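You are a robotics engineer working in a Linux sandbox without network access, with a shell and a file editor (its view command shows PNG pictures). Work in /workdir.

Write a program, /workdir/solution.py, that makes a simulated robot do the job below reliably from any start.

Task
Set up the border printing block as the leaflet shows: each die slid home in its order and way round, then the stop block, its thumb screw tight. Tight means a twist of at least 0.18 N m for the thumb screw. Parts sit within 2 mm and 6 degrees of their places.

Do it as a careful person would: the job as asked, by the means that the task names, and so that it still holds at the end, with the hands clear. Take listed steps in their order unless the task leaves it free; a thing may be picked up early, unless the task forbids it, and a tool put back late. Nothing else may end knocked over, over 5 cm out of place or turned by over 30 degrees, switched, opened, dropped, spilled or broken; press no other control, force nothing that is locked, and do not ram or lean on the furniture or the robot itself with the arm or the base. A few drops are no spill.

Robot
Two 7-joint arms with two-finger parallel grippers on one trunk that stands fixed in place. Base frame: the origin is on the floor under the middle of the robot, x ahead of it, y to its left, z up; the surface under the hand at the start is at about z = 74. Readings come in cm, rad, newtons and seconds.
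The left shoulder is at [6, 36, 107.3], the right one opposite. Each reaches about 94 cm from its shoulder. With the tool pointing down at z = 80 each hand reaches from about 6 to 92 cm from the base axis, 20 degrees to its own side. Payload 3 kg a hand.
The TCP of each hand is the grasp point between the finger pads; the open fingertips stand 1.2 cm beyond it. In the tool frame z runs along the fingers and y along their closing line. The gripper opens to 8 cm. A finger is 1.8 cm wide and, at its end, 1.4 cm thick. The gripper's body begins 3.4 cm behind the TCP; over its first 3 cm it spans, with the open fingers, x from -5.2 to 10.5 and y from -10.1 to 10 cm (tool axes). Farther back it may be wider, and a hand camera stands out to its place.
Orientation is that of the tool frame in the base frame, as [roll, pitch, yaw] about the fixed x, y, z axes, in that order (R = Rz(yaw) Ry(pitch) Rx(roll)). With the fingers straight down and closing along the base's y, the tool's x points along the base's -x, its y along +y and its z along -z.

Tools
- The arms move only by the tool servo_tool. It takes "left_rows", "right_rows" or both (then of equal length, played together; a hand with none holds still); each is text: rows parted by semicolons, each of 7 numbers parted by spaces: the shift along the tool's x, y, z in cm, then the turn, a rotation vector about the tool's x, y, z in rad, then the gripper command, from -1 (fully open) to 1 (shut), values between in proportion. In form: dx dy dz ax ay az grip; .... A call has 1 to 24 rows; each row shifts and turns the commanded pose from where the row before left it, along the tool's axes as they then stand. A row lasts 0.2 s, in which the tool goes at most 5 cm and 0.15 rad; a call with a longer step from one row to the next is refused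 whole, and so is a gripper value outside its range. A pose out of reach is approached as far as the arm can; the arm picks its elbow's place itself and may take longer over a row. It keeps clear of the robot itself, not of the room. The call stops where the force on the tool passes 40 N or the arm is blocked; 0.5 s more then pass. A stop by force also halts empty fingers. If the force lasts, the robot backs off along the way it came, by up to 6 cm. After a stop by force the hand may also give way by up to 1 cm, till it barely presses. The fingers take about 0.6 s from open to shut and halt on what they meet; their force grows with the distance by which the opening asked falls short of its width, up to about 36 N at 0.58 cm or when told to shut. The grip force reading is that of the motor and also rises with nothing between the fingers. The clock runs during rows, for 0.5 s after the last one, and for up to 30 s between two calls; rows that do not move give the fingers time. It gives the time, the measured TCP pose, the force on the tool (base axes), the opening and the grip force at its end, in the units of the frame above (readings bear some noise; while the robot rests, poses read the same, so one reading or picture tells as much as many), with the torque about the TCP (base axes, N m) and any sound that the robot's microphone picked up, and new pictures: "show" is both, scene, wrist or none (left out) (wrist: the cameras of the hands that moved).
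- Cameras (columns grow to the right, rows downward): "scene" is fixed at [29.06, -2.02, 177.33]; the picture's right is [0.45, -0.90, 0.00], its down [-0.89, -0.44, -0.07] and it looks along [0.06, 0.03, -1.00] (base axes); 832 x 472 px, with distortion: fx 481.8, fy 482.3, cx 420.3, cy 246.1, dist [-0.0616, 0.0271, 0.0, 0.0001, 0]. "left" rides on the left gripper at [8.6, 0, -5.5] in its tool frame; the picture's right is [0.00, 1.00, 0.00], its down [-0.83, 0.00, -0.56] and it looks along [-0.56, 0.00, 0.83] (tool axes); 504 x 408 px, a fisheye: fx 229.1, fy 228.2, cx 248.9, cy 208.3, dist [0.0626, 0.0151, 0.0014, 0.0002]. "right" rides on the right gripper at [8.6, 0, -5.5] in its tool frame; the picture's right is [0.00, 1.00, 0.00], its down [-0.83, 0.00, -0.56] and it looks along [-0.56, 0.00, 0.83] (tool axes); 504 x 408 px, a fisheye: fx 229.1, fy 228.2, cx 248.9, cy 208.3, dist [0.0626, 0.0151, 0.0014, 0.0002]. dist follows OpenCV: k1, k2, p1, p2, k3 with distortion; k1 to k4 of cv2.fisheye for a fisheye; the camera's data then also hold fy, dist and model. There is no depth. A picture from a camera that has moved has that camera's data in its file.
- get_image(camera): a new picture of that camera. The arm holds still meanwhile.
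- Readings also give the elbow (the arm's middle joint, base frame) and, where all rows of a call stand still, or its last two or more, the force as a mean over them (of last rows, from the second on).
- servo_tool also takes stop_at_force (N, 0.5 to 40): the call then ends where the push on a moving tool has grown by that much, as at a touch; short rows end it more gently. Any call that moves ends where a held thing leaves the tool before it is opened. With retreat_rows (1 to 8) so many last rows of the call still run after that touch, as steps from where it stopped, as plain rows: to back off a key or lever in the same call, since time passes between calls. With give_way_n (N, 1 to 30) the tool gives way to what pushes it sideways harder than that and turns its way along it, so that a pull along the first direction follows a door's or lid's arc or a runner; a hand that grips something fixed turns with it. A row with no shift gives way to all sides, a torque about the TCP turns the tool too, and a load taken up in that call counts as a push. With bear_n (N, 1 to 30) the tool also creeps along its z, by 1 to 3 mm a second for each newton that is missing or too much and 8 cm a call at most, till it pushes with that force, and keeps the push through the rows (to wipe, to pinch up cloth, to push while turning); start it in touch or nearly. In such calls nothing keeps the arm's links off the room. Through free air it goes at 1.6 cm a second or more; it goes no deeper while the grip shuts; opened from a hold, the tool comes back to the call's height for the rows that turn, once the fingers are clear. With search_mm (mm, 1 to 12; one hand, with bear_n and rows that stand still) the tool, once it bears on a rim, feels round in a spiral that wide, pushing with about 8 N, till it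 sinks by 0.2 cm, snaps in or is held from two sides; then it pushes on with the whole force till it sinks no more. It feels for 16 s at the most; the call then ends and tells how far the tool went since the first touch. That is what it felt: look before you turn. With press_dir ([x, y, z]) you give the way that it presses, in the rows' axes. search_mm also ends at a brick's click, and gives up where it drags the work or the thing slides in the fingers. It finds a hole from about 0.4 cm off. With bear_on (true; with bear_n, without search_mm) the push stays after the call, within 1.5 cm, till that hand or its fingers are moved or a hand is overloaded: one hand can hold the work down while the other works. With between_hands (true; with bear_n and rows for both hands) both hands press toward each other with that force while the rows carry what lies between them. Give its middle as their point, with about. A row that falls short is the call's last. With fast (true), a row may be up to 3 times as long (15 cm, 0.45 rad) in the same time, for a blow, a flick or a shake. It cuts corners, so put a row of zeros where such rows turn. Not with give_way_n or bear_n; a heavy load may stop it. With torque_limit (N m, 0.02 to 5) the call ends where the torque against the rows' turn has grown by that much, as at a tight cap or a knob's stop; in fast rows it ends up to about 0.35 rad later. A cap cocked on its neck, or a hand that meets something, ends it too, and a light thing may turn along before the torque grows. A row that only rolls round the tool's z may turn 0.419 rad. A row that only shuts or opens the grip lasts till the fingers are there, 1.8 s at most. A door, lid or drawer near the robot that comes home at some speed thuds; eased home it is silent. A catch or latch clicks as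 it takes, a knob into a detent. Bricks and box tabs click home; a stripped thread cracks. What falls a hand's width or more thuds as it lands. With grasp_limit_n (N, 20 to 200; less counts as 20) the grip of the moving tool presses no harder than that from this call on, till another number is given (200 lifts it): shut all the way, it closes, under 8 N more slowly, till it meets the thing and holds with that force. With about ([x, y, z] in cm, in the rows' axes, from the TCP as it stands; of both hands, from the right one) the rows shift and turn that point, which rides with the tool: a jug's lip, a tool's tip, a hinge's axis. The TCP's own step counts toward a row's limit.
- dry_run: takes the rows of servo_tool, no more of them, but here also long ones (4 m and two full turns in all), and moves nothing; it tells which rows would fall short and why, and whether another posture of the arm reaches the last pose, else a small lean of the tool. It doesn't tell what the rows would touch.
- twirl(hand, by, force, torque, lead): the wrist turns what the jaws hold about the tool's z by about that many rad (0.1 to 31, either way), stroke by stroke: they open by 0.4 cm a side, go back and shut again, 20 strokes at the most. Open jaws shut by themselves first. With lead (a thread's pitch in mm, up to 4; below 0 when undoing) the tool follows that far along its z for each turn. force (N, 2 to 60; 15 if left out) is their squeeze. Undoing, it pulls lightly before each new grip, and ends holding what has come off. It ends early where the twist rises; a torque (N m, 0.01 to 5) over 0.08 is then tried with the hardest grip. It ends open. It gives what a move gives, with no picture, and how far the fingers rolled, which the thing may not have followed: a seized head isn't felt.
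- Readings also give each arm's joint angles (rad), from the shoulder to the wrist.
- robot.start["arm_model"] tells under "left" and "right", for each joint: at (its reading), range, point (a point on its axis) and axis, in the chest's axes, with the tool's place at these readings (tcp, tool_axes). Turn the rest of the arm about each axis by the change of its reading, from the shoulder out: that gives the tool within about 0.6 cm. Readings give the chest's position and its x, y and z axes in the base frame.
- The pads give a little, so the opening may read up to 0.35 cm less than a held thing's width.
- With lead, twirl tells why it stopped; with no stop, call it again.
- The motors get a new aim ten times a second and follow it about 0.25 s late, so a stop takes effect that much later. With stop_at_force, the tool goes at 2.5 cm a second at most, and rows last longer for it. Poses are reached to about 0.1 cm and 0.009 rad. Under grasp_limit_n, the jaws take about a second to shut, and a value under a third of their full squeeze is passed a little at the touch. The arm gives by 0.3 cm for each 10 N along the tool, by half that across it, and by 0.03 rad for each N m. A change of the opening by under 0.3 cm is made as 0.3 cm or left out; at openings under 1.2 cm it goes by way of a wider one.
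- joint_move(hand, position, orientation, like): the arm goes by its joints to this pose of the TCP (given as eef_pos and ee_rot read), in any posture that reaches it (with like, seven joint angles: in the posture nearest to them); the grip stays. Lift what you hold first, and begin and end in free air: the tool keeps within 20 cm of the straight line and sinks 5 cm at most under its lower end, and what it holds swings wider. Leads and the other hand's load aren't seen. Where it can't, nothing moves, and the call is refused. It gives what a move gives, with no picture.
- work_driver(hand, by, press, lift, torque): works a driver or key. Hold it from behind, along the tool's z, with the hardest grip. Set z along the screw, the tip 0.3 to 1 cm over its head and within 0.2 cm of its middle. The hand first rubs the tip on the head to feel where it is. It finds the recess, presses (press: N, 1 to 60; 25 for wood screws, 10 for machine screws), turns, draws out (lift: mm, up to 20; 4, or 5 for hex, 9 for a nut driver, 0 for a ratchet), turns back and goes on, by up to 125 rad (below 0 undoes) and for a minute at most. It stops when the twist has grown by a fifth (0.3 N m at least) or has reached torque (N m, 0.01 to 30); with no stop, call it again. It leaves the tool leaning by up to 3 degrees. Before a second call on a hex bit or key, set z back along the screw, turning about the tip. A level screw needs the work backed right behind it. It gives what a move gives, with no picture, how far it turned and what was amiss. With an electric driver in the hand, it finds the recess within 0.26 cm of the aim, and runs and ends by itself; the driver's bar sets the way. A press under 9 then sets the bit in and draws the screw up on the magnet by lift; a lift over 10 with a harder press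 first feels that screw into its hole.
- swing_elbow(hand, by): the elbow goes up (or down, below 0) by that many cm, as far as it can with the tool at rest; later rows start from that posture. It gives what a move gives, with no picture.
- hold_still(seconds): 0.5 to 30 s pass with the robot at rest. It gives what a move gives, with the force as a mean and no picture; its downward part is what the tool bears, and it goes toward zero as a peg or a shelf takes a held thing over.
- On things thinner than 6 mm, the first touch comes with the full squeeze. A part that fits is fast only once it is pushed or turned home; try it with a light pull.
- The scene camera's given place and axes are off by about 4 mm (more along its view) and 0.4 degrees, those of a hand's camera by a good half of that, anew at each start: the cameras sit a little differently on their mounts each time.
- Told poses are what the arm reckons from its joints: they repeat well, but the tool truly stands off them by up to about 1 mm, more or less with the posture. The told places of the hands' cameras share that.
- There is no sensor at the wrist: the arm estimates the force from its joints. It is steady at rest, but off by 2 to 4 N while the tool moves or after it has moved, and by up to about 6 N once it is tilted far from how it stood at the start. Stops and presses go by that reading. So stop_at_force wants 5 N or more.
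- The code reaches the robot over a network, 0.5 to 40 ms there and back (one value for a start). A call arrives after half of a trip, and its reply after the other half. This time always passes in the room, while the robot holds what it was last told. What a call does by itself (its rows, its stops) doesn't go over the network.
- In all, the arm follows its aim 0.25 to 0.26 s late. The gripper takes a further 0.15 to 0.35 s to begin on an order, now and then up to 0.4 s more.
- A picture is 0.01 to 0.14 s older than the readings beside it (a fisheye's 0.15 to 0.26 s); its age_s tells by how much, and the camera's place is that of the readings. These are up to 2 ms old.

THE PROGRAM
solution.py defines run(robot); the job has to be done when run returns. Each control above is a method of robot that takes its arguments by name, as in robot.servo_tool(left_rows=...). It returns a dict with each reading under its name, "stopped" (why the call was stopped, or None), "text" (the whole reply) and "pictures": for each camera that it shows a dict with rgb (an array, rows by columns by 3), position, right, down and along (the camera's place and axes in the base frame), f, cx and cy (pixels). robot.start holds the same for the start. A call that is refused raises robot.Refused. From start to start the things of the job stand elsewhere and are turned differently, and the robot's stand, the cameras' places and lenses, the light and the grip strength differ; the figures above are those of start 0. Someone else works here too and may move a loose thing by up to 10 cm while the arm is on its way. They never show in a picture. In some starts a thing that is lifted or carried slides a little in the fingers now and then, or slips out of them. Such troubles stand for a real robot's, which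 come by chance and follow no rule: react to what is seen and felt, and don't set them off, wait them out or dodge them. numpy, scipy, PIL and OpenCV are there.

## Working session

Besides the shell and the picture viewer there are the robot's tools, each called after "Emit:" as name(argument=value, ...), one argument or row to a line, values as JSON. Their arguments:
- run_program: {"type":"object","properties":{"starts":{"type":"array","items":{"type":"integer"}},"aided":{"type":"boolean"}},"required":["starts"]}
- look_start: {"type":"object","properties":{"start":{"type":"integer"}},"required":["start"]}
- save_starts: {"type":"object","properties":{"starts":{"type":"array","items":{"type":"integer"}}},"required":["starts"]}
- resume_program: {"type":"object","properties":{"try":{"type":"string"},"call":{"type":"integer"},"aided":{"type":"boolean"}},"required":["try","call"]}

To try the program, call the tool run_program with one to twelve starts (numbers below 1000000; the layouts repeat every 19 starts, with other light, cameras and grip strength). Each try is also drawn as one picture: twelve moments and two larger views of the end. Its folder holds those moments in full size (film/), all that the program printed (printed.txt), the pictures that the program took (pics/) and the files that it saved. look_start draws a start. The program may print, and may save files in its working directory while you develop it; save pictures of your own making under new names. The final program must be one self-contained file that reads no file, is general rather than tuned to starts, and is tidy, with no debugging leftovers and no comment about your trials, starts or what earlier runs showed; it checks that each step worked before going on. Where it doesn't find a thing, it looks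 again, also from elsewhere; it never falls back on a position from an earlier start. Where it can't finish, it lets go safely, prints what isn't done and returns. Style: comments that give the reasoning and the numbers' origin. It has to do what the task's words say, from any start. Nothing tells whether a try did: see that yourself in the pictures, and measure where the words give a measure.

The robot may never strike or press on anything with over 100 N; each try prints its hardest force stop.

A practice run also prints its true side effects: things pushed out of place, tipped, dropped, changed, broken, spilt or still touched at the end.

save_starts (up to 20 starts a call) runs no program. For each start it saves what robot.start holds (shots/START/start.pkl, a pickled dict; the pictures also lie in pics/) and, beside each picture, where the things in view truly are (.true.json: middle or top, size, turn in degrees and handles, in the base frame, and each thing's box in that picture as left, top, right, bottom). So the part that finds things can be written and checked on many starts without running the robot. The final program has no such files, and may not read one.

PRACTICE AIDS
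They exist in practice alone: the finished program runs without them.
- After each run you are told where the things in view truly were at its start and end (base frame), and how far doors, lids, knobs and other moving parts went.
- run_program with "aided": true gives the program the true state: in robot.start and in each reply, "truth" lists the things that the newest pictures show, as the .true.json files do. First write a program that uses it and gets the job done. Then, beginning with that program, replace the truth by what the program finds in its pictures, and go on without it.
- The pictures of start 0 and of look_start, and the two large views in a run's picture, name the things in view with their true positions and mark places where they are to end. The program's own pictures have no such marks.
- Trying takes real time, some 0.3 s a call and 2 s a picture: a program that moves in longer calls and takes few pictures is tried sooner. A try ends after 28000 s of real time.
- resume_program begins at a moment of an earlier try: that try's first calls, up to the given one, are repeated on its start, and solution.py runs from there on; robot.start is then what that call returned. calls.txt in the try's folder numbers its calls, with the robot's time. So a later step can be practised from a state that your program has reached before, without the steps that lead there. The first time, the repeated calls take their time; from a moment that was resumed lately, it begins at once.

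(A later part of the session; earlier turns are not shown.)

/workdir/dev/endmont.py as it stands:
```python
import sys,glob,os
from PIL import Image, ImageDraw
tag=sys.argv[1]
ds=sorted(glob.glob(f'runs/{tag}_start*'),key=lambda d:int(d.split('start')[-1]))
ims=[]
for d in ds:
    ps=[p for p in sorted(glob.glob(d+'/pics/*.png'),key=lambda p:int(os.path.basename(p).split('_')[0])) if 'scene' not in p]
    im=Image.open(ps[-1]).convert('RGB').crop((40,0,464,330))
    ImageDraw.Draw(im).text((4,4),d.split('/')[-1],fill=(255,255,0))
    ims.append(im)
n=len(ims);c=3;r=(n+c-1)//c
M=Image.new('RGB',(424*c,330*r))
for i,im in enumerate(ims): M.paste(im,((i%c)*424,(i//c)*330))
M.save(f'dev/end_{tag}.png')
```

Emit:
run_program(
  starts=[107,108,109,110,111,112,113,114,115,116],
  aided=false,
)

```text
start 107: the program ran to its end; ended at 1077 s after 495 calls; force stops 0; side effects: none; picture: runs/049_start107/film.png
truly, at the start (base frame, cm): lotus die middle [41.0, -29.7, 76.2], turned 66.0 degrees; fish die middle [35.6, -1.7, 76.2], turned -90.0 degrees; elephant die middle [46.1, -36.1, 76.2], turned 92.0 degrees; leaf die middle [46.5, -8.8, 76.2], turned 130.0 degrees; sun die middle [64.9, -10.2, 76.2], turned 105.0 degrees; stop block middle [45.0, -17.9, 75.5], turned 38.0 degrees; thumb screw middle [67.7, 13.3, 76.1], turned 53.0 degrees; screw rest middle [44.5, 19.0, 75.7], turned -90.0 degrees; die holder middle [54.5, -9.0, 76.0], turned -90.0 degrees; grey project board middle [51.5, -9.0, 74.4], turned -90.0 degrees
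truly, at the end (base frame, cm): lotus die middle [54.6, 1.5, 77.6], turned -89.0 degrees; fish die middle [54.7, -1.7, 77.6], turned -89.0 degrees; elephant die middle [54.7, -4.9, 77.6], turned -89.0 degrees; leaf die middle [54.7, -8.1, 77.6], turned -89.0 degrees; sun die middle [54.8, -11.3, 77.6], turned 91.0 degrees; stop block middle [54.8, -15.8, 76.9], turned -90.0 degrees; thumb screw middle [54.8, -17.3, 77.1], turned -17.0 degrees; screw rest middle [44.5, 19.0, 75.7], turned -90.0 degrees
The leaflet shows: lotus, fish, elephant, leaf, sun
The block is set up.

start 108: the program ran to its end; ended at 1106 s after 490 calls; force stops 0; side effects: none; picture: runs/049_start108/film.png
truly, at the start (base frame, cm): lotus die middle [53.8, -20.1, 76.2], turned 175.0 degrees; fish die middle [71.5, 6.1, 76.2], turned 63.0 degrees; elephant die middle [56.4, -14.4, 76.2], turned -16.0 degrees; leaf die middle [52.0, -4.9, 76.2], turned 162.0 degrees; sun die middle [52.3, 6.3, 76.2], turned -132.0 degrees; stop block middle [58.3, -29.0, 75.3], turned 8.0 degrees; thumb screw middle [41.8, 14.3, 75.6], turned -151.0 degrees; screw rest middle [54.5, 34.0, 75.7], turned -90.0 degrees; die holder middle [64.5, 6.0, 76.0], turned -90.0 degrees; grey project board middle [61.5, 6.0, 74.4], turned -90.0 degrees; printing block leaflet middle [95.0, -0.3, 87.3], turned -99.0 degrees
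truly, at the end (base frame, cm): lotus die middle [64.6, 16.0, 77.6], turned -90.0 degrees; fish die middle [64.6, 12.8, 77.6], turned -90.0 degrees; elephant die middle [64.6, 9.6, 77.6], turned -90.0 degrees; leaf die middle [64.6, 6.4, 77.6], turned -90.0 degrees; sun die middle [64.6, 3.2, 77.6], turned -90.0 degrees; stop block middle [64.7, -1.4, 76.9], turned -90.0 degrees; thumb screw middle [64.7, -2.8, 77.1], turned 85.0 degrees; screw rest middle [54.5, 34.0, 75.7], turned -90.0 degrees
The leaflet shows: lotus, fish, elephant, leaf, sun
Trouble: the stop slipped out
Trouble: the stop slipped out
The block is set up.

start 109: the program ran to its end; ended at 993 s after 441 calls; force stops 0; side effects: none; picture: runs/049_start109/film.png
truly, at the start (base frame, cm): lotus die middle [47.5, -37.4, 76.2], turned 140.0 degrees; fish die middle [60.9, 23.1, 76.2], turned -94.0 degrees; elephant die middle [53.9, -36.7, 76.2], turned -13.0 degrees; leaf die middle [42.7, 3.8, 76.2], turned 54.0 degrees; sun die middle [71.6, -1.5, 76.2], turned -117.0 degrees; stop block middle [45.3, -11.2, 75.5], turned -167.0 degrees; thumb screw middle [42.0, -3.4, 76.1], turned 14.0 degrees; screw rest middle [49.5, 19.0, 75.7], turned -90.0 degrees; grey project board middle [56.5, -9.0, 74.4], turned -90.0 degrees; die holder middle [59.5, -9.0, 76.0], turned -90.0 degrees
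truly, at the end (base frame, cm): lotus die middle [59.4, 0.5, 77.6], turned -90.0 degrees; fish die middle [59.4, -2.7, 77.6], turned -90.0 degrees; elephant die middle [59.4, -5.9, 77.6], turned -90.0 degrees; leaf die middle [59.4, -9.1, 77.6], turned -90.0 degrees; sun die middle [59.4, -12.3, 77.6], turned -90.0 degrees; stop block middle [59.4, -16.8, 76.9], turned -89.0 degrees; thumb screw middle [59.4, -18.3, 77.1], turned 66.0 degrees
The leaflet shows: lotus, fish, elephant, leaf, sun
The block is set up.

start 110: the program ran to its end; ended at 972 s after 420 calls; force stops 0; side effects: none; picture: runs/049_start110/film.png
truly, at the start (base frame, cm): lotus die middle [32.1, -13.3, 76.2], turned 150.0 degrees; fish die middle [32.5, 7.5, 76.2], turned 146.0 degrees; elephant die middle [41.4, -19.4, 76.2], turned 22.0 degrees; leaf die middle [27.4, -1.8, 76.2], turned -164.0 degrees; sun die middle [25.4, 9.7, 76.2], turned -140.0 degrees; stop block middle [55.3, 2.3, 75.5], turned -119.0 degrees; thumb screw middle [54.4, 15.5, 76.1], turned 154.0 degrees; printing block leaflet middle [75.2, 0.3, 87.3], turned -83.0 degrees; die holder middle [44.5, 6.0, 76.0], turned -90.0 degrees; grey project board middle [41.5, 6.0, 74.4], turned -90.0 degrees; screw rest middle [34.5, 34.0, 75.7], turned -90.0 degrees
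truly, at the end (base frame, cm): lotus die middle [44.5, 15.8, 77.6], turned -90.0 degrees; fish die middle [44.5, 12.6, 77.6], turned -90.0 degrees; elephant die middle [44.5, 9.4, 77.6], turned -90.0 degrees; leaf die middle [44.5, 6.2, 77.6], turned -90.0 degrees; sun die middle [44.5, 3.0, 77.6], turned -90.0 degrees; stop block middle [44.4, -1.5, 76.9], turned -90.0 degrees; thumb screw middle [44.5, -3.0, 77.1], turned 65.0 degrees; screw rest middle [34.5, 34.0, 75.7], turned -90.0 degrees
The leaflet shows: lotus, fish, elephant, leaf, sun
Trouble: the stop slipped out
The block is set up.

start 111: the program ran to its end; ended at 919 s after 412 calls; force stops 0; side effects: none; picture: runs/049_start111/film.png
truly, at the start (base frame, cm): lotus die middle [47.6, -19.3, 76.2], turned 23.0 degrees; fish die middle [45.4, 3.1, 76.2], turned -96.0 degrees; elephant die middle [49.3, -28.5, 76.2], turned -42.0 degrees; leaf die middle [38.8, 4.8, 76.2], turned -25.0 degrees; sun die middle [62.1, -5.0, 76.2], turned 102.0 degrees; stop block middle [38.9, -5.4, 75.5], turned 60.0 degrees; thumb screw middle [38.9, 26.8, 76.1], turned 99.0 degrees; die holder middle [54.5, 1.0, 76.0], turned -90.0 degrees; screw rest middle [44.5, 29.0, 75.7], turned -90.0 degrees; grey project board middle [51.5, 1.0, 74.4], turned -90.0 degrees; printing block leaflet middle [85.3, -7.0, 87.3], turned -107.0 degrees
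truly, at the end (base frame, cm): lotus die middle [54.7, 10.5, 77.6], turned -91.0 degrees; fish die middle [54.6, 7.3, 77.6], turned -91.0 degrees; elephant die middle [54.6, 4.1, 77.6], turned -91.0 degrees; leaf die middle [54.6, 0.9, 77.6], turned -91.0 degrees; sun die middle [54.5, -2.3, 77.6], turned 89.0 degrees; stop block middle [54.5, -6.9, 76.9], turned -91.0 degrees; thumb screw middle [54.4, -8.2, 77.1], turned 89.0 degrees; screw rest middle [44.5, 29.0, 75.7], turned -90.0 degrees
The leaflet shows: lotus, fish, elephant, leaf, sun
The block is set up.

start 112: the program ran to its end; ended at 962 s after 412 calls; force stops 0; side effects: none; picture: runs/049_start112/film.png
truly, at the start (base frame, cm): lotus die middle [56.2, -21.9, 76.2], turned 60.0 degrees; fish die middle [52.7, 17.0, 76.2], turned 52.0 degrees; elephant die middle [54.0, -36.4, 76.2], turned 95.0 degrees; leaf die middle [45.7, 14.9, 76.2], turned -109.0 degrees; sun die middle [41.7, 21.0, 76.2], turned 114.0 degrees; stop block middle [48.3, -1.9, 75.5], turned -179.0 degrees; thumb screw middle [52.6, 29.2, 76.1], turned 174.0 degrees; screw rest middle [49.5, 24.0, 75.7], turned -90.0 degrees; printing block leaflet middle [88.3, -11.7, 87.3], turned -96.0 degrees; die holder middle [59.5, -4.0, 76.0], turned -90.0 degrees; grey project board middle [56.5, -4.0, 74.4], turned -90.0 degrees
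truly, at the end (base frame, cm): lotus die middle [59.5, 6.7, 77.6], turned -89.0 degrees; fish die middle [59.5, 3.5, 77.6], turned -89.0 degrees; elephant die middle [59.5, 0.3, 77.6], turned -89.0 degrees; leaf die middle [59.6, -2.9, 77.6], turned -89.0 degrees; sun die middle [59.6, -6.1, 77.6], turned 91.0 degrees; stop block middle [59.6, -10.6, 76.9], turned -91.0 degrees; thumb screw middle [59.6, -12.1, 77.1], turned 86.0 degrees; screw rest middle [49.6, 24.0, 75.7], turned -90.0 degrees
The leaflet shows: lotus, fish, elephant, leaf, sun
The block is set up.

start 113: the program ran to its end; ended at 1200 s after 521 calls; force stops 0; side effects: none; picture: runs/049_start113/film.png
truly, at the start (base frame, cm): lotus die middle [45.0, -28.1, 76.2], turned -34.0 degrees; fish die middle [64.0, 27.4, 76.2], turned -37.0 degrees; elephant die middle [44.8, -34.8, 76.2], turned -86.0 degrees; leaf die middle [42.7, 9.6, 76.2], turned 158.0 degrees; sun die middle [56.1, 31.5, 75.9], turned 13.0 degrees; stop block middle [63.6, -9.5, 75.5], turned 43.0 degrees; thumb screw middle [39.5, 3.4, 76.1], turned 118.0 degrees; die holder middle [54.5, -4.0, 76.0], turned -90.0 degrees; screw rest middle [44.5, 24.0, 75.7], turned -90.0 degrees; grey project board middle [51.5, -4.0, 74.4], turned -90.0 degrees; printing block leaflet middle [83.2, -14.9, 87.3], turned -101.0 degrees
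truly, at the end (base frame, cm): lotus die middle [55.2, 8.0, 77.6], turned -89.0 degrees; fish die middle [55.2, 4.8, 77.6], turned -89.0 degrees; elephant die middle [55.3, 1.5, 77.6], turned -89.0 degrees; leaf die middle [55.3, -1.7, 77.6], turned -89.0 degrees; sun die middle [55.3, -4.9, 77.6], turned -89.0 degrees; stop block middle [55.4, -9.4, 76.9], turned -89.0 degrees; thumb screw middle [55.4, -10.8, 77.1], turned 111.0 degrees; screw rest middle [44.6, 24.0, 75.7], turned -90.0 degrees
The leaflet shows: lotus, fish, elephant, leaf, sun
Trouble: the fish drags the holder along
Trouble: the sun does not go down into the bay
Trouble: the screw slipped out
Trouble: the screw slipped out
The block is set up.

start 114: the program ran to its end; ended at 991 s after 440 calls; force stops 0; side effects: none; picture: runs/049_start114/film.png
truly, at the start (base frame, cm): lotus die middle [48.3, -21.5, 76.2], turned 140.0 degrees; fish die middle [40.9, 16.7, 76.2], turned -114.0 degrees; elephant die middle [39.7, -26.4, 76.2], turned 4.0 degrees; leaf die middle [39.2, 1.3, 76.2], turned -129.0 degrees; sun die middle [48.0, 25.8, 76.2], turned 96.0 degrees; stop block middle [63.3, -25.0, 75.5], turned -121.0 degrees; thumb screw middle [38.6, 8.4, 76.1], turned -86.0 degrees; die holder middle [49.5, 1.0, 76.0], turned -90.0 degrees; grey project board middle [46.5, 1.0, 74.4], turned -90.0 degrees; screw rest middle [39.5, 29.0, 75.7], turned -90.0 degrees; printing block leaflet middle [80.4, -2.1, 87.3], turned -93.0 degrees
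truly, at the end (base frame, cm): lotus die middle [49.4, 11.9, 77.6], turned -91.0 degrees; fish die middle [49.4, 8.7, 77.6], turned -91.0 degrees; elephant die middle [49.3, 5.5, 77.6], turned -91.0 degrees; leaf die middle [49.2, 2.3, 77.6], turned -91.0 degrees; sun die middle [49.1, -0.9, 77.6], turned 89.0 degrees; stop block middle [49.0, -5.5, 76.9], turned -92.0 degrees; thumb screw middle [49.0, -6.9, 77.1], turned 86.0 degrees; screw rest middle [39.5, 29.0, 75.7], turned -90.0 degrees
The leaflet shows: lotus, fish, elephant, leaf, sun
The block is set up.

start 115: the program ran to its end; ended at 968 s after 434 calls; force stops 0; side effects: none; picture: runs/049_start115/film.png
truly, at the start (base frame, cm): lotus die middle [52.2, -20.6, 76.2], turned 63.0 degrees; fish die middle [68.9, 21.5, 76.2], turned 152.0 degrees; elephant die middle [45.6, -7.7, 76.2], turned -24.0 degrees; leaf die middle [41.3, 9.9, 76.2], turned 71.0 degrees; sun die middle [73.8, 0.5, 76.0], turned -96.0 degrees; stop block middle [51.5, 7.2, 75.5], turned -43.0 degrees; thumb screw middle [45.7, 33.4, 76.1], turned 22.0 degrees; die holder middle [59.5, 11.0, 76.0], turned -90.0 degrees; grey project board middle [56.5, 11.0, 74.4], turned -90.0 degrees; screw rest middle [49.5, 39.0, 75.7], turned -90.0 degrees; printing block leaflet middle [90.5, 10.6, 87.3], turned -83.0 degrees
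truly, at the end (base frame, cm): lotus die middle [59.2, 20.9, 77.6], turned -90.0 degrees; fish die middle [59.3, 17.7, 77.6], turned -90.0 degrees; elephant die middle [59.3, 14.5, 77.6], turned -90.0 degrees; leaf die middle [59.3, 11.3, 77.6], turned -90.0 degrees; sun die middle [59.3, 8.1, 77.6], turned -90.0 degrees; stop block middle [59.2, 3.6, 76.9], turned -90.0 degrees; thumb screw middle [59.2, 2.1, 77.1], turned 84.0 degrees; screw rest middle [49.7, 39.0, 75.7], turned -90.0 degrees
The leaflet shows: lotus, fish, elephant, leaf, sun
The block is set up.

start 116: the program ran to its end; ended at 1124 s after 461 calls; force stops 0; side effects: none; picture: runs/049_start116/film.png
truly, at the start (base frame, cm): lotus die middle [54.8, -21.9, 76.2], turned 46.0 degrees; fish die middle [77.2, 18.6, 76.2], turned -119.0 degrees; elephant die middle [59.1, -14.4, 76.2], turned -1.0 degrees; leaf die middle [75.8, 8.3, 76.2], turned -15.0 degrees; sun die middle [48.3, 38.9, 76.2], turned -71.0 degrees; stop block middle [46.2, -8.5, 75.5], turned 8.0 degrees; thumb screw middle [59.4, 36.8, 76.1], turned -132.0 degrees; screw rest middle [54.5, 34.0, 75.7], turned -90.0 degrees; die holder middle [64.5, 6.0, 76.0], turned -90.0 degrees; printing block leaflet middle [93.5, 1.2, 87.3], turned -84.0 degrees; grey project board middle [61.5, 6.0, 74.4], turned -90.0 degrees
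truly, at the end (base frame, cm): lotus die middle [64.3, 16.2, 77.6], turned -90.0 degrees; fish die middle [64.3, 13.0, 77.6], turned -90.0 degrees; elephant die middle [64.3, 9.8, 77.6], turned -90.0 degrees; leaf die middle [64.3, 6.6, 77.6], turned -90.0 degrees; sun die middle [64.3, 3.4, 77.6], turned -90.0 degrees; stop block middle [64.3, -1.1, 76.9], turned -91.0 degrees; thumb screw middle [64.3, -2.6, 77.1], turned 80.0 degrees; screw rest middle [54.6, 34.0, 75.7], turned -90.0 degrees
The leaflet shows: lotus, fish, elephant, leaf, sun
Trouble: the elephant slipped out
The block is set up.
```

```bash
cd /workdir && python3 dev/endmont.py 049; ls -la dev/end_049.png; ls runs/049_start113; cat runs/049_start113/printed.txt
```

```text
-rw-r--r-- 1 agent agent 1694869 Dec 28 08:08 dev/end_049.png
calls.txt
film
film.png
pics
printed.txt
solution.py
The leaflet shows: lotus, fish, elephant, leaf, sun
Trouble: the fish drags the holder along
Trouble: the sun does not go down into the bay
Trouble: the screw slipped out
Trouble: the screw slipped out
The block is set up.
```

View /workdir/dev/end_049.png

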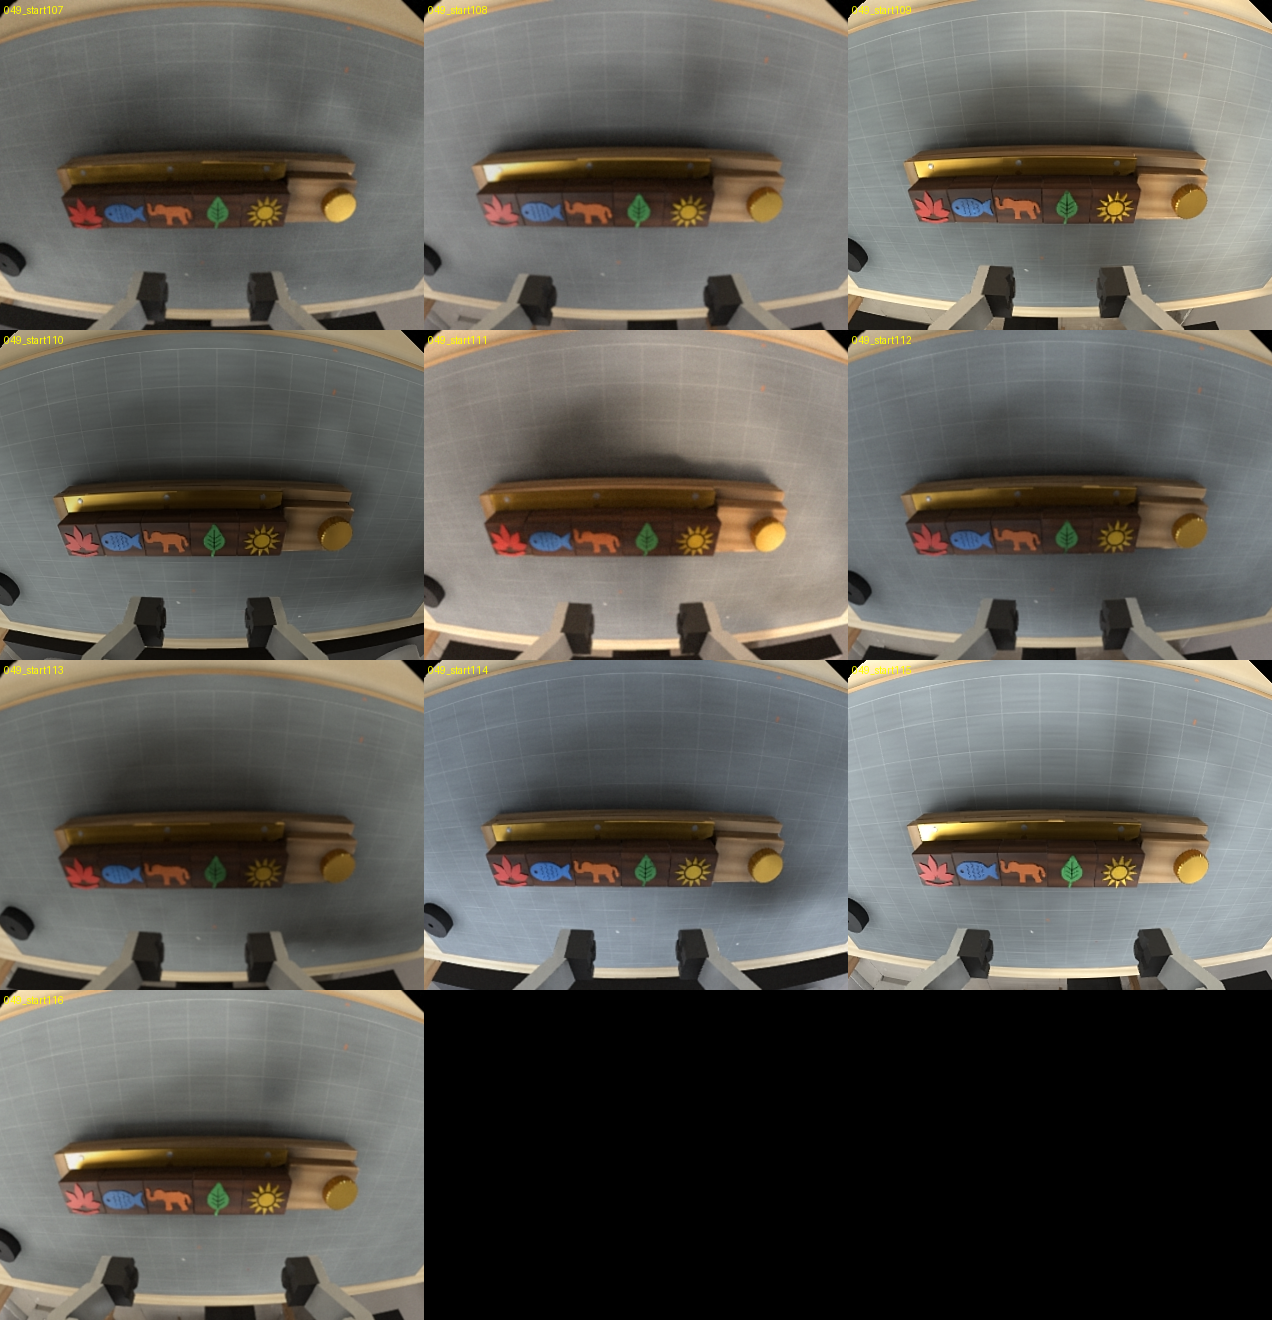

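View /workdir/runs/049_start113/film.png

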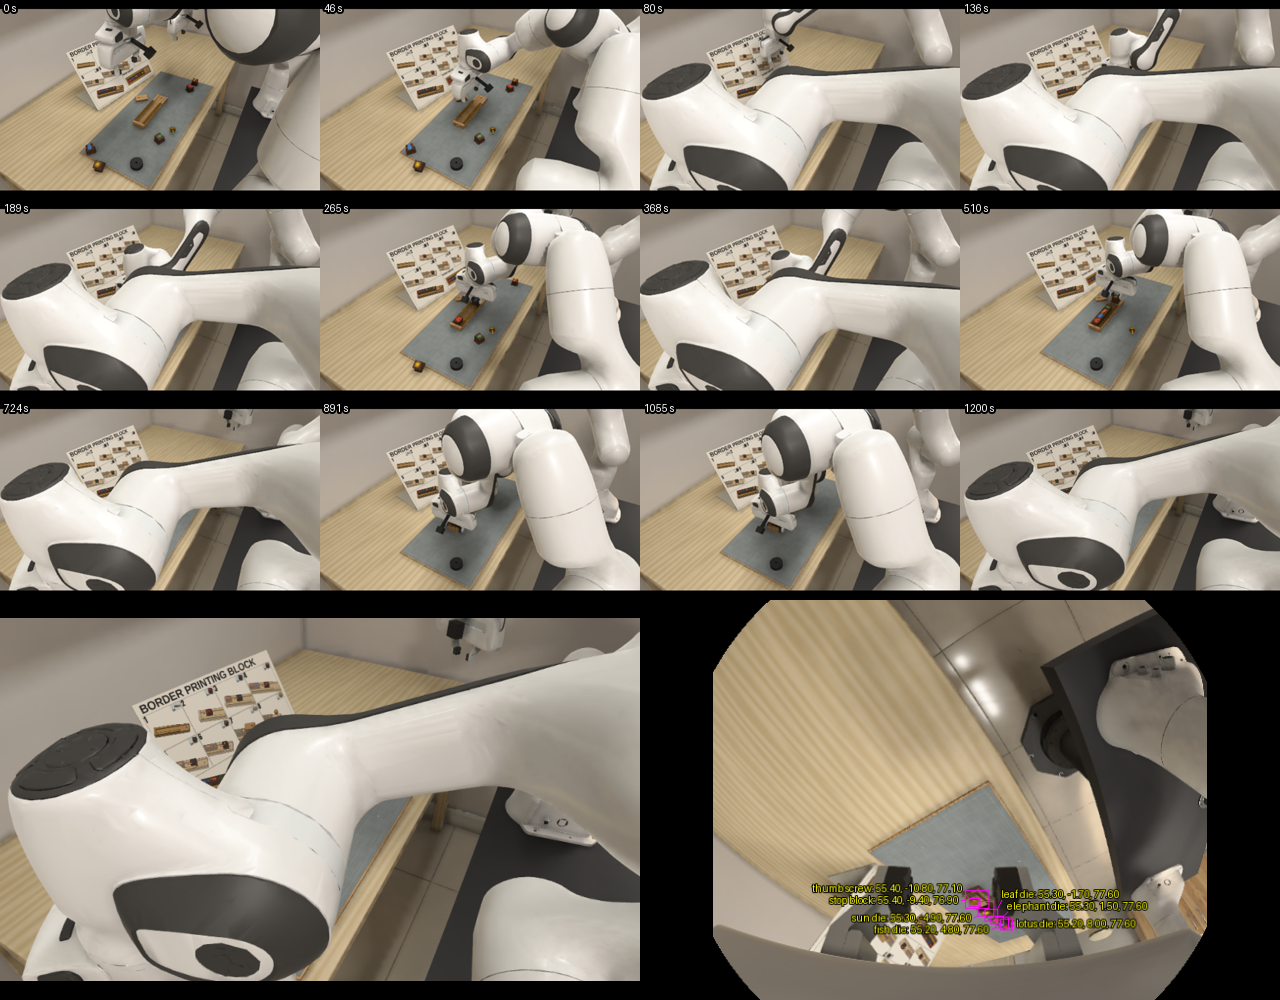

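Emit:
run_program(
  starts=[117,118,119,120,121,122,123,124,125],
  aided=false,
)

```text
start 117: the program ran to its end; ended at 8453 s after 2816 calls; force stops 0; side effects: none; picture: runs/050_start117/film.png
truly, at the start (base frame, cm): lotus die middle [38.2, -35.6, 76.2], turned -104.0 degrees; fish die middle [29.3, 9.9, 76.1], turned -82.0 degrees; elephant die middle [44.2, -25.6, 76.2], turned 155.0 degrees; leaf die middle [38.1, 9.4, 76.2], turned -120.0 degrees; sun die middle [57.4, -3.3, 76.2], turned 117.0 degrees; stop block middle [56.7, -31.5, 75.5], turned -156.0 degrees; thumb screw middle [59.4, 5.1, 76.1], turned 83.0 degrees; die holder middle [49.5, -4.0, 76.0], turned -90.0 degrees; grey project board middle [46.5, -4.0, 74.4], turned -90.0 degrees; screw rest middle [39.5, 24.0, 75.7], turned -90.0 degrees; printing block leaflet middle [78.2, -5.2, 87.3], turned -84.0 degrees
truly, at the end (base frame, cm): lotus die middle [49.5, 6.1, 77.6], turned -90.0 degrees; fish die middle [49.5, 2.9, 77.6], turned -90.0 degrees; elephant die middle [49.5, -0.3, 77.6], turned -90.0 degrees; leaf die middle [49.5, -3.5, 77.6], turned -89.0 degrees; sun die middle [56.4, -12.4, 76.2], turned 126.0 degrees; stop block middle [56.7, -31.5, 75.5], turned -156.0 degrees; thumb screw middle [59.2, 5.2, 76.1], turned 169.0 degrees; screw rest middle [39.5, 24.0, 75.7], turned -90.0 degrees
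The leaflet shows: lotus, fish, elephant, leaf, sun
Trouble: no hand gets at the sun
Trouble: no hand gets at the sun
Trouble: no hand gets at the sun
Trouble: no hand gets at the sun
Trouble: no hand gets at the sun
Trouble: no hand gets at the sun
Trouble: no hand gets at the sun
Trouble: no hand gets at the sun
Trouble: no hand gets at the sun
Trouble: no hand gets at the sun
Trouble: no hand gets at the sun
Trouble: no hand gets at the sun
Trouble: no hand gets at the sun
Trouble: no hand gets at the sun
Trouble: no hand gets at the sun
Not in place or not tight: sun, stop, screw

start 118: the program ran to its end; ended at 954 s after 428 calls; force stops 0; side effects: none; picture: runs/050_start118/film.png
truly, at the start (base frame, cm): lotus die middle [37.1, -30.9, 76.2], turned 114.0 degrees; fish die middle [54.4, 23.4, 76.2], turned 8.0 degrees; elephant die middle [48.2, -20.9, 76.2], turned -19.0 degrees; leaf die middle [45.8, 11.3, 76.2], turned 167.0 degrees; sun die middle [61.8, 10.2, 76.2], turned 179.0 degrees; stop block middle [57.5, -21.0, 75.5], turned -39.0 degrees; thumb screw middle [32.7, -2.2, 76.1], turned 19.0 degrees; printing block leaflet middle [79.7, -6.1, 87.3], turned -88.0 degrees; die holder middle [49.5, -4.0, 76.0], turned -90.0 degrees; screw rest middle [39.5, 24.0, 75.7], turned -90.0 degrees; grey project board middle [46.5, -4.0, 74.4], turned -90.0 degrees
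truly, at the end (base frame, cm): lotus die middle [49.7, 6.5, 77.6], turned -91.0 degrees; fish die middle [49.6, 3.3, 77.6], turned -91.0 degrees; elephant die middle [49.6, 0.1, 77.6], turned -91.0 degrees; leaf die middle [49.5, -3.1, 77.6], turned -91.0 degrees; sun die middle [49.5, -6.3, 77.6], turned 89.0 degrees; stop block middle [49.3, -10.8, 76.9], turned -91.0 degrees; thumb screw middle [49.3, -12.2, 77.1], turned 86.0 degrees; screw rest middle [39.5, 24.0, 75.7], turned -90.0 degrees
The leaflet shows: lotus, fish, elephant, leaf, sun
The block is set up.

start 119: the program ran to its end; ended at 977 s after 410 calls; force stops 0; side effects: none; picture: runs/050_start119/film.png
truly, at the start (base frame, cm): lotus die middle [36.1, -23.5, 76.2], turned -46.0 degrees; fish die middle [33.7, 17.9, 76.2], turned 144.0 degrees; elephant die middle [41.3, -15.8, 76.2], turned -108.0 degrees; leaf die middle [55.8, 16.2, 76.2], turned 1.0 degrees; sun die middle [60.3, 26.4, 76.2], turned -87.0 degrees; stop block middle [36.0, 11.5, 75.5], turned -173.0 degrees; thumb screw middle [42.5, 16.8, 76.1], turned -177.0 degrees; screw rest middle [39.5, 34.0, 75.7], turned -90.0 degrees; die holder middle [49.5, 6.0, 76.0], turned -90.0 degrees; printing block leaflet middle [81.3, 3.5, 87.3], turned -74.0 degrees; grey project board middle [46.5, 6.0, 74.4], turned -90.0 degrees
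truly, at the end (base frame, cm): lotus die middle [49.5, 15.7, 77.6], turned -91.0 degrees; fish die middle [49.5, 12.5, 77.6], turned -91.0 degrees; elephant die middle [49.4, 9.3, 77.6], turned -91.0 degrees; leaf die middle [49.4, 6.1, 77.6], turned -91.0 degrees; sun die middle [49.3, 2.9, 77.6], turned -91.0 degrees; stop block middle [49.2, -1.6, 76.9], turned -91.0 degrees; thumb screw middle [49.2, -3.0, 77.1], turned 87.0 degrees; screw rest middle [39.6, 34.0, 75.7], turned -90.0 degrees
The leaflet shows: lotus, fish, elephant, leaf, sun
The block is set up.

start 120: the program ran to its end; ended at 6072 s after 2019 calls; force stops 0; side effects: bb sun on the floor; picture: runs/050_start120/film.png
truly, at the start (base frame, cm): lotus die middle [50.6, -11.5, 76.2], turned -47.0 degrees; fish die middle [65.9, 6.3, 76.2], turned -103.0 degrees; elephant die middle [48.7, -27.9, 76.2], turned 135.0 degrees; leaf die middle [50.0, -1.6, 76.2], turned 19.0 degrees; sun die middle [40.5, 29.9, 76.2], turned -103.0 degrees; stop block middle [61.7, -17.9, 75.5], turned 90.0 degrees; thumb screw middle [39.5, -4.1, 76.1], turned -60.0 degrees; screw rest middle [49.5, 29.0, 75.7], turned -90.0 degrees; die holder middle [59.5, 1.0, 76.0], turned -90.0 degrees; grey project board middle [56.5, 1.0, 74.4], turned -90.0 degrees; printing block leaflet middle [90.5, -5.3, 87.3], turned -93.0 degrees
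truly, at the end (base frame, cm): lotus die middle [59.4, 10.7, 77.6], turned -90.0 degrees; fish die middle [59.4, 7.5, 77.6], turned -90.0 degrees; elephant die middle [59.4, 4.3, 77.6], turned -90.0 degrees; leaf die middle [59.4, 1.1, 77.6], turned -90.0 degrees; stop block middle [61.7, -17.9, 75.5], turned 90.0 degrees; thumb screw middle [39.4, -4.1, 76.1], turned -70.0 degrees; screw rest middle [49.5, 29.0, 75.7], turned -90.0 degrees
The leaflet shows: lotus, fish, elephant, leaf, sun
Trouble: the sun slipped out
Trouble: the sun is not to be found
Trouble: the sun is not to be found
Trouble: the sun is not to be found
Trouble: the sun is not to be found
Trouble: the sun is not to be found
Trouble: the sun is not to be found
Trouble: the sun is not to be found
Trouble: the sun is not to be found
Trouble: the sun is not to be found
Trouble: the sun is not to be found
Trouble: the sun is not to be found
Trouble: the sun is not to be found
Trouble: the sun is not to be found
Trouble: the sun is not to be found
Not in place or not tight: sun, stop, screw

start 121: the program ran to its end; ended at 958 s after 431 calls; force stops 0; side effects: none; picture: runs/050_start121/film.png
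truly, at the start (base frame, cm): lotus die middle [46.9, -34.4, 76.2], turned -70.0 degrees; fish die middle [71.2, 11.1, 76.2], turned 24.0 degrees; elephant die middle [57.3, -24.2, 76.2], turned -124.0 degrees; leaf die middle [68.8, 0.0, 76.2], turned 115.0 degrees; sun die middle [70.2, -7.0, 76.2], turned -68.0 degrees; stop block middle [49.0, -15.3, 75.5], turned 111.0 degrees; thumb screw middle [50.2, -1.7, 76.1], turned -1.0 degrees; screw rest middle [49.5, 24.0, 75.7], turned -90.0 degrees; grey project board middle [56.5, -4.0, 74.4], turned -90.0 degrees; die holder middle [59.5, -4.0, 76.0], turned -90.0 degrees
truly, at the end (base frame, cm): lotus die middle [59.5, 6.3, 77.6], turned -90.0 degrees; fish die middle [59.5, 3.1, 77.6], turned -90.0 degrees; elephant die middle [59.5, -0.1, 77.6], turned -90.0 degrees; leaf die middle [59.5, -3.3, 77.6], turned -90.0 degrees; sun die middle [59.5, -6.5, 77.6], turned -90.0 degrees; stop block middle [59.5, -11.1, 76.9], turned -89.0 degrees; thumb screw middle [59.5, -12.5, 77.1], turned 65.0 degrees; screw rest middle [49.6, 24.0, 75.7], turned -90.0 degrees
The leaflet shows: lotus, fish, elephant, leaf, sun
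The block is set up.

start 122: the program ran to its end; ended at 1338 s after 544 calls; force stops 0; side effects: none; picture: runs/050_start122/film.png
truly, at the start (base frame, cm): lotus die middle [62.2, -32.5, 76.2], turned 149.0 degrees; fish die middle [51.7, -3.9, 76.2], turned 39.0 degrees; elephant die middle [56.0, -34.6, 76.2], turned -58.0 degrees; leaf die middle [74.8, 25.6, 76.2], turned 115.0 degrees; sun die middle [77.8, -7.6, 76.2], turned 148.0 degrees; stop block middle [46.9, -18.4, 75.5], turned -22.0 degrees; thumb screw middle [71.1, 2.1, 76.1], turned 116.0 degrees; screw rest middle [54.5, 24.0, 75.7], turned -90.0 degrees; die holder middle [64.5, -4.0, 76.0], turned -90.0 degrees; grey project board middle [61.5, -4.0, 74.4], turned -90.0 degrees
truly, at the end (base frame, cm): lotus die middle [64.5, 5.9, 77.6], turned -90.0 degrees; fish die middle [64.5, 2.7, 77.6], turned -90.0 degrees; elephant die middle [64.5, -0.5, 77.6], turned -90.0 degrees; leaf die middle [64.5, -3.7, 77.6], turned -90.0 degrees; sun die middle [64.5, -6.9, 77.6], turned -90.0 degrees; stop block middle [64.4, -11.4, 76.9], turned -90.0 degrees; thumb screw middle [64.4, -12.9, 77.1], turned -162.0 degrees; screw rest middle [54.6, 24.0, 75.7], turned -90.0 degrees
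The leaflet shows: lotus, fish, elephant, leaf, sun
Trouble: the screw slipped out
The block is set up.

start 123: the program ran to its end; ended at 1009 s after 446 calls; force stops 0; side effects: none; picture: runs/050_start123/film.png
truly, at the start (base frame, cm): lotus die middle [38.2, -12.5, 76.2], turned 168.0 degrees; fish die middle [31.0, 13.4, 76.2], turned 125.0 degrees; elephant die middle [47.7, -18.4, 76.2], turned 6.0 degrees; leaf die middle [30.1, -7.7, 76.2], turned -19.0 degrees; sun die middle [52.2, 26.4, 76.2], turned -111.0 degrees; stop block middle [62.4, 3.5, 75.5], turned 85.0 degrees; thumb screw middle [60.4, 20.3, 76.1], turned -40.0 degrees; screw rest middle [39.5, 29.0, 75.7], turned -90.0 degrees; die holder middle [49.5, 1.0, 76.0], turned -90.0 degrees; printing block leaflet middle [79.9, -2.3, 87.3], turned -87.0 degrees; grey project board middle [46.5, 1.0, 74.4], turned -90.0 degrees
truly, at the end (base frame, cm): lotus die middle [49.6, 11.6, 77.6], turned -90.0 degrees; fish die middle [49.6, 8.4, 77.6], turned -90.0 degrees; elephant die middle [49.6, 5.2, 77.6], turned -90.0 degrees; leaf die middle [49.7, 2.0, 77.6], turned -90.0 degrees; sun die middle [49.7, -1.2, 77.6], turned -90.0 degrees; stop block middle [49.7, -5.8, 76.9], turned -90.0 degrees; thumb screw middle [49.7, -7.2, 77.1], turned 61.0 degrees; screw rest middle [39.5, 29.0, 75.7], turned -90.0 degrees
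The leaflet shows: lotus, fish, elephant, leaf, sun
Trouble: the stop has slid too far in the fingers
The block is set up.

start 124: the program ran to its end; ended at 1176 s after 541 calls; force stops 0; side effects: none; picture: runs/050_start124/film.png
truly, at the start (base frame, cm): lotus die middle [43.0, -22.9, 76.2], turned 176.0 degrees; fish die middle [25.5, 19.0, 76.2], turned 81.0 degrees; elephant die middle [42.0, -15.8, 76.2], turned -142.0 degrees; leaf die middle [57.5, 24.4, 76.2], turned 180.0 degrees; sun die middle [58.7, 4.0, 76.1], turned -106.0 degrees; stop block middle [28.4, 2.1, 75.5], turned 178.0 degrees; thumb screw middle [51.2, 10.1, 76.1], turned -84.0 degrees; die holder middle [44.5, 6.0, 76.0], turned -90.0 degrees; grey project board middle [41.5, 6.0, 74.4], turned -90.0 degrees; printing block leaflet middle [75.7, 3.1, 87.3], turned -92.0 degrees; screw rest middle [34.5, 34.0, 75.7], turned -90.0 degrees
truly, at the end (base frame, cm): lotus die middle [44.8, 16.5, 77.6], turned -91.0 degrees; fish die middle [44.8, 13.3, 77.6], turned -91.0 degrees; elephant die middle [44.7, 10.1, 77.6], turned -91.0 degrees; leaf die middle [44.7, 6.9, 77.6], turned -91.0 degrees; sun die middle [44.6, 3.7, 77.6], turned -91.0 degrees; stop block middle [44.6, -0.8, 76.9], turned -91.0 degrees; thumb screw middle [44.6, -2.2, 77.1], turned 113.0 degrees; screw rest middle [34.6, 34.0, 75.7], turned -90.0 degrees
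The leaflet shows: lotus, fish, elephant, leaf, sun
Trouble: the screw slipped out
Trouble: the screw slipped out
Trouble: the fingers did not close on the screw
The block is set up.

start 125: the program ran to its end; ended at 951 s after 422 calls; force stops 0; side effects: none; picture: runs/050_start125/film.png
truly, at the start (base frame, cm): lotus die middle [58.6, -35.7, 76.2], turned -161.0 degrees; fish die middle [76.8, -12.1, 76.2], turned 45.0 degrees; elephant die middle [52.6, -29.4, 76.2], turned -36.0 degrees; leaf die middle [61.1, 3.5, 76.2], turned 46.0 degrees; sun die middle [54.5, -4.5, 76.2], turned -100.0 degrees; stop block middle [75.1, -36.3, 75.5], turned 139.0 degrees; thumb screw middle [46.4, -9.6, 76.1], turned 124.0 degrees; screw rest middle [54.5, 14.0, 75.7], turned -90.0 degrees; die holder middle [64.5, -14.0, 76.0], turned -90.0 degrees; grey project board middle [61.5, -14.0, 74.4], turned -90.0 degrees
truly, at the end (base frame, cm): lotus die middle [64.4, -3.4, 77.6], turned -89.0 degrees; fish die middle [64.4, -6.6, 77.6], turned -89.0 degrees; elephant die middle [64.5, -9.8, 77.6], turned -89.0 degrees; leaf die middle [64.5, -13.0, 77.6], turned -89.0 degrees; sun die middle [64.6, -16.2, 77.6], turned -89.0 degrees; stop block middle [64.6, -20.7, 76.9], turned -89.0 degrees; thumb screw middle [64.6, -22.2, 77.1], turned 90.0 degrees
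The leaflet shows: lotus, fish, elephant, leaf, sun
The block is set up.
```

```bash
cd /workdir && ls runs/050_start117/pics | wc -l && ls runs/050_start117/pics | head -130 | tr '\n' ' ' ; echo; sed -n 1,5p runs/050_start117/calls.txt | cut -c1-300; nproc
```

```text
1852
000_left.json 000_left.png 000_right.json 000_right.png 000_scene.json 000_scene.png 002_left.json 002_left.png 003_right.json 003_right.png 006_left.json 006_left.png 007_right.json 007_right.png 009_left.json 009_left.png 010_right.json 010_right.png 013_left.json 013_left.png 014_right.json 014_right.png 021_left.json 021_left.png 026_left.json 026_left.png 030_left.json 030_left.png 040_right.json 040_right.png 045_right.json 045_right.png 050_right.json 050_right.png 056_right.json 056_right.png 062_right.json 062_right.png 067_right.json 067_right.png 074_right.json 074_right.png 078_right.json 078_right.png 080_right.json 080_right.png 087_right.json 087_right.png 091_right.json 091_right.png 094_right.json 094_right.png 099_right.json 099_right.png 1000_right.json 1000_right.png 1006_left.json 1006_left.png 1007_right.json 1007_right.png 1009_left.json 1009_left.png 1010_right.json 1010_right.png 1012_left.json 1012_left.png 1013_right.json 1013_right.png 1015_left.json 1015_left.png 1016_right.json 1016_right.png 1022_left.json 1022_left.png 1027_left.json 1027_left.png 1032_left.json 1032_left.png 1039_right.json 1039_right.png 1044_right.json 1044_right.png 1048_right.json 1048_right.png 104_right.json 104_right.png 1053_left.json 1053_left.png 1054_right.json 1054_right.png 1056_left.json 1056_left.png 1057_right.json 1057_right.png 1059_left.json 1059_left.png 1060_right.json 1060_right.png 1062_left.json 1062_left.png 1063_right.json 1063_right.png 1070_right.json 1070_right.png 1074_right.json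 1074_right.png 1079_left.json 1079_left.png 1080_right.json 1080_right.png 1082_left.json 1082_left.png 1083_right.json 1083_right.png 1085_left.json 1085_left.png 1086_right.json 1086_right.png 1088_left.json 1088_left.png 1089_right.json 1089_right.png 1094_left.json 1094_left.png 1099_left.json 1099_left.png 1104_left.json 1104_left.png 1111_right.json 1111_right.png 
1 3.2 s servo_tool
2 3.2 s get_image
3 3.3 s get_image
4 6.2 s servo_tool
5 6.3 s get_image
2
```

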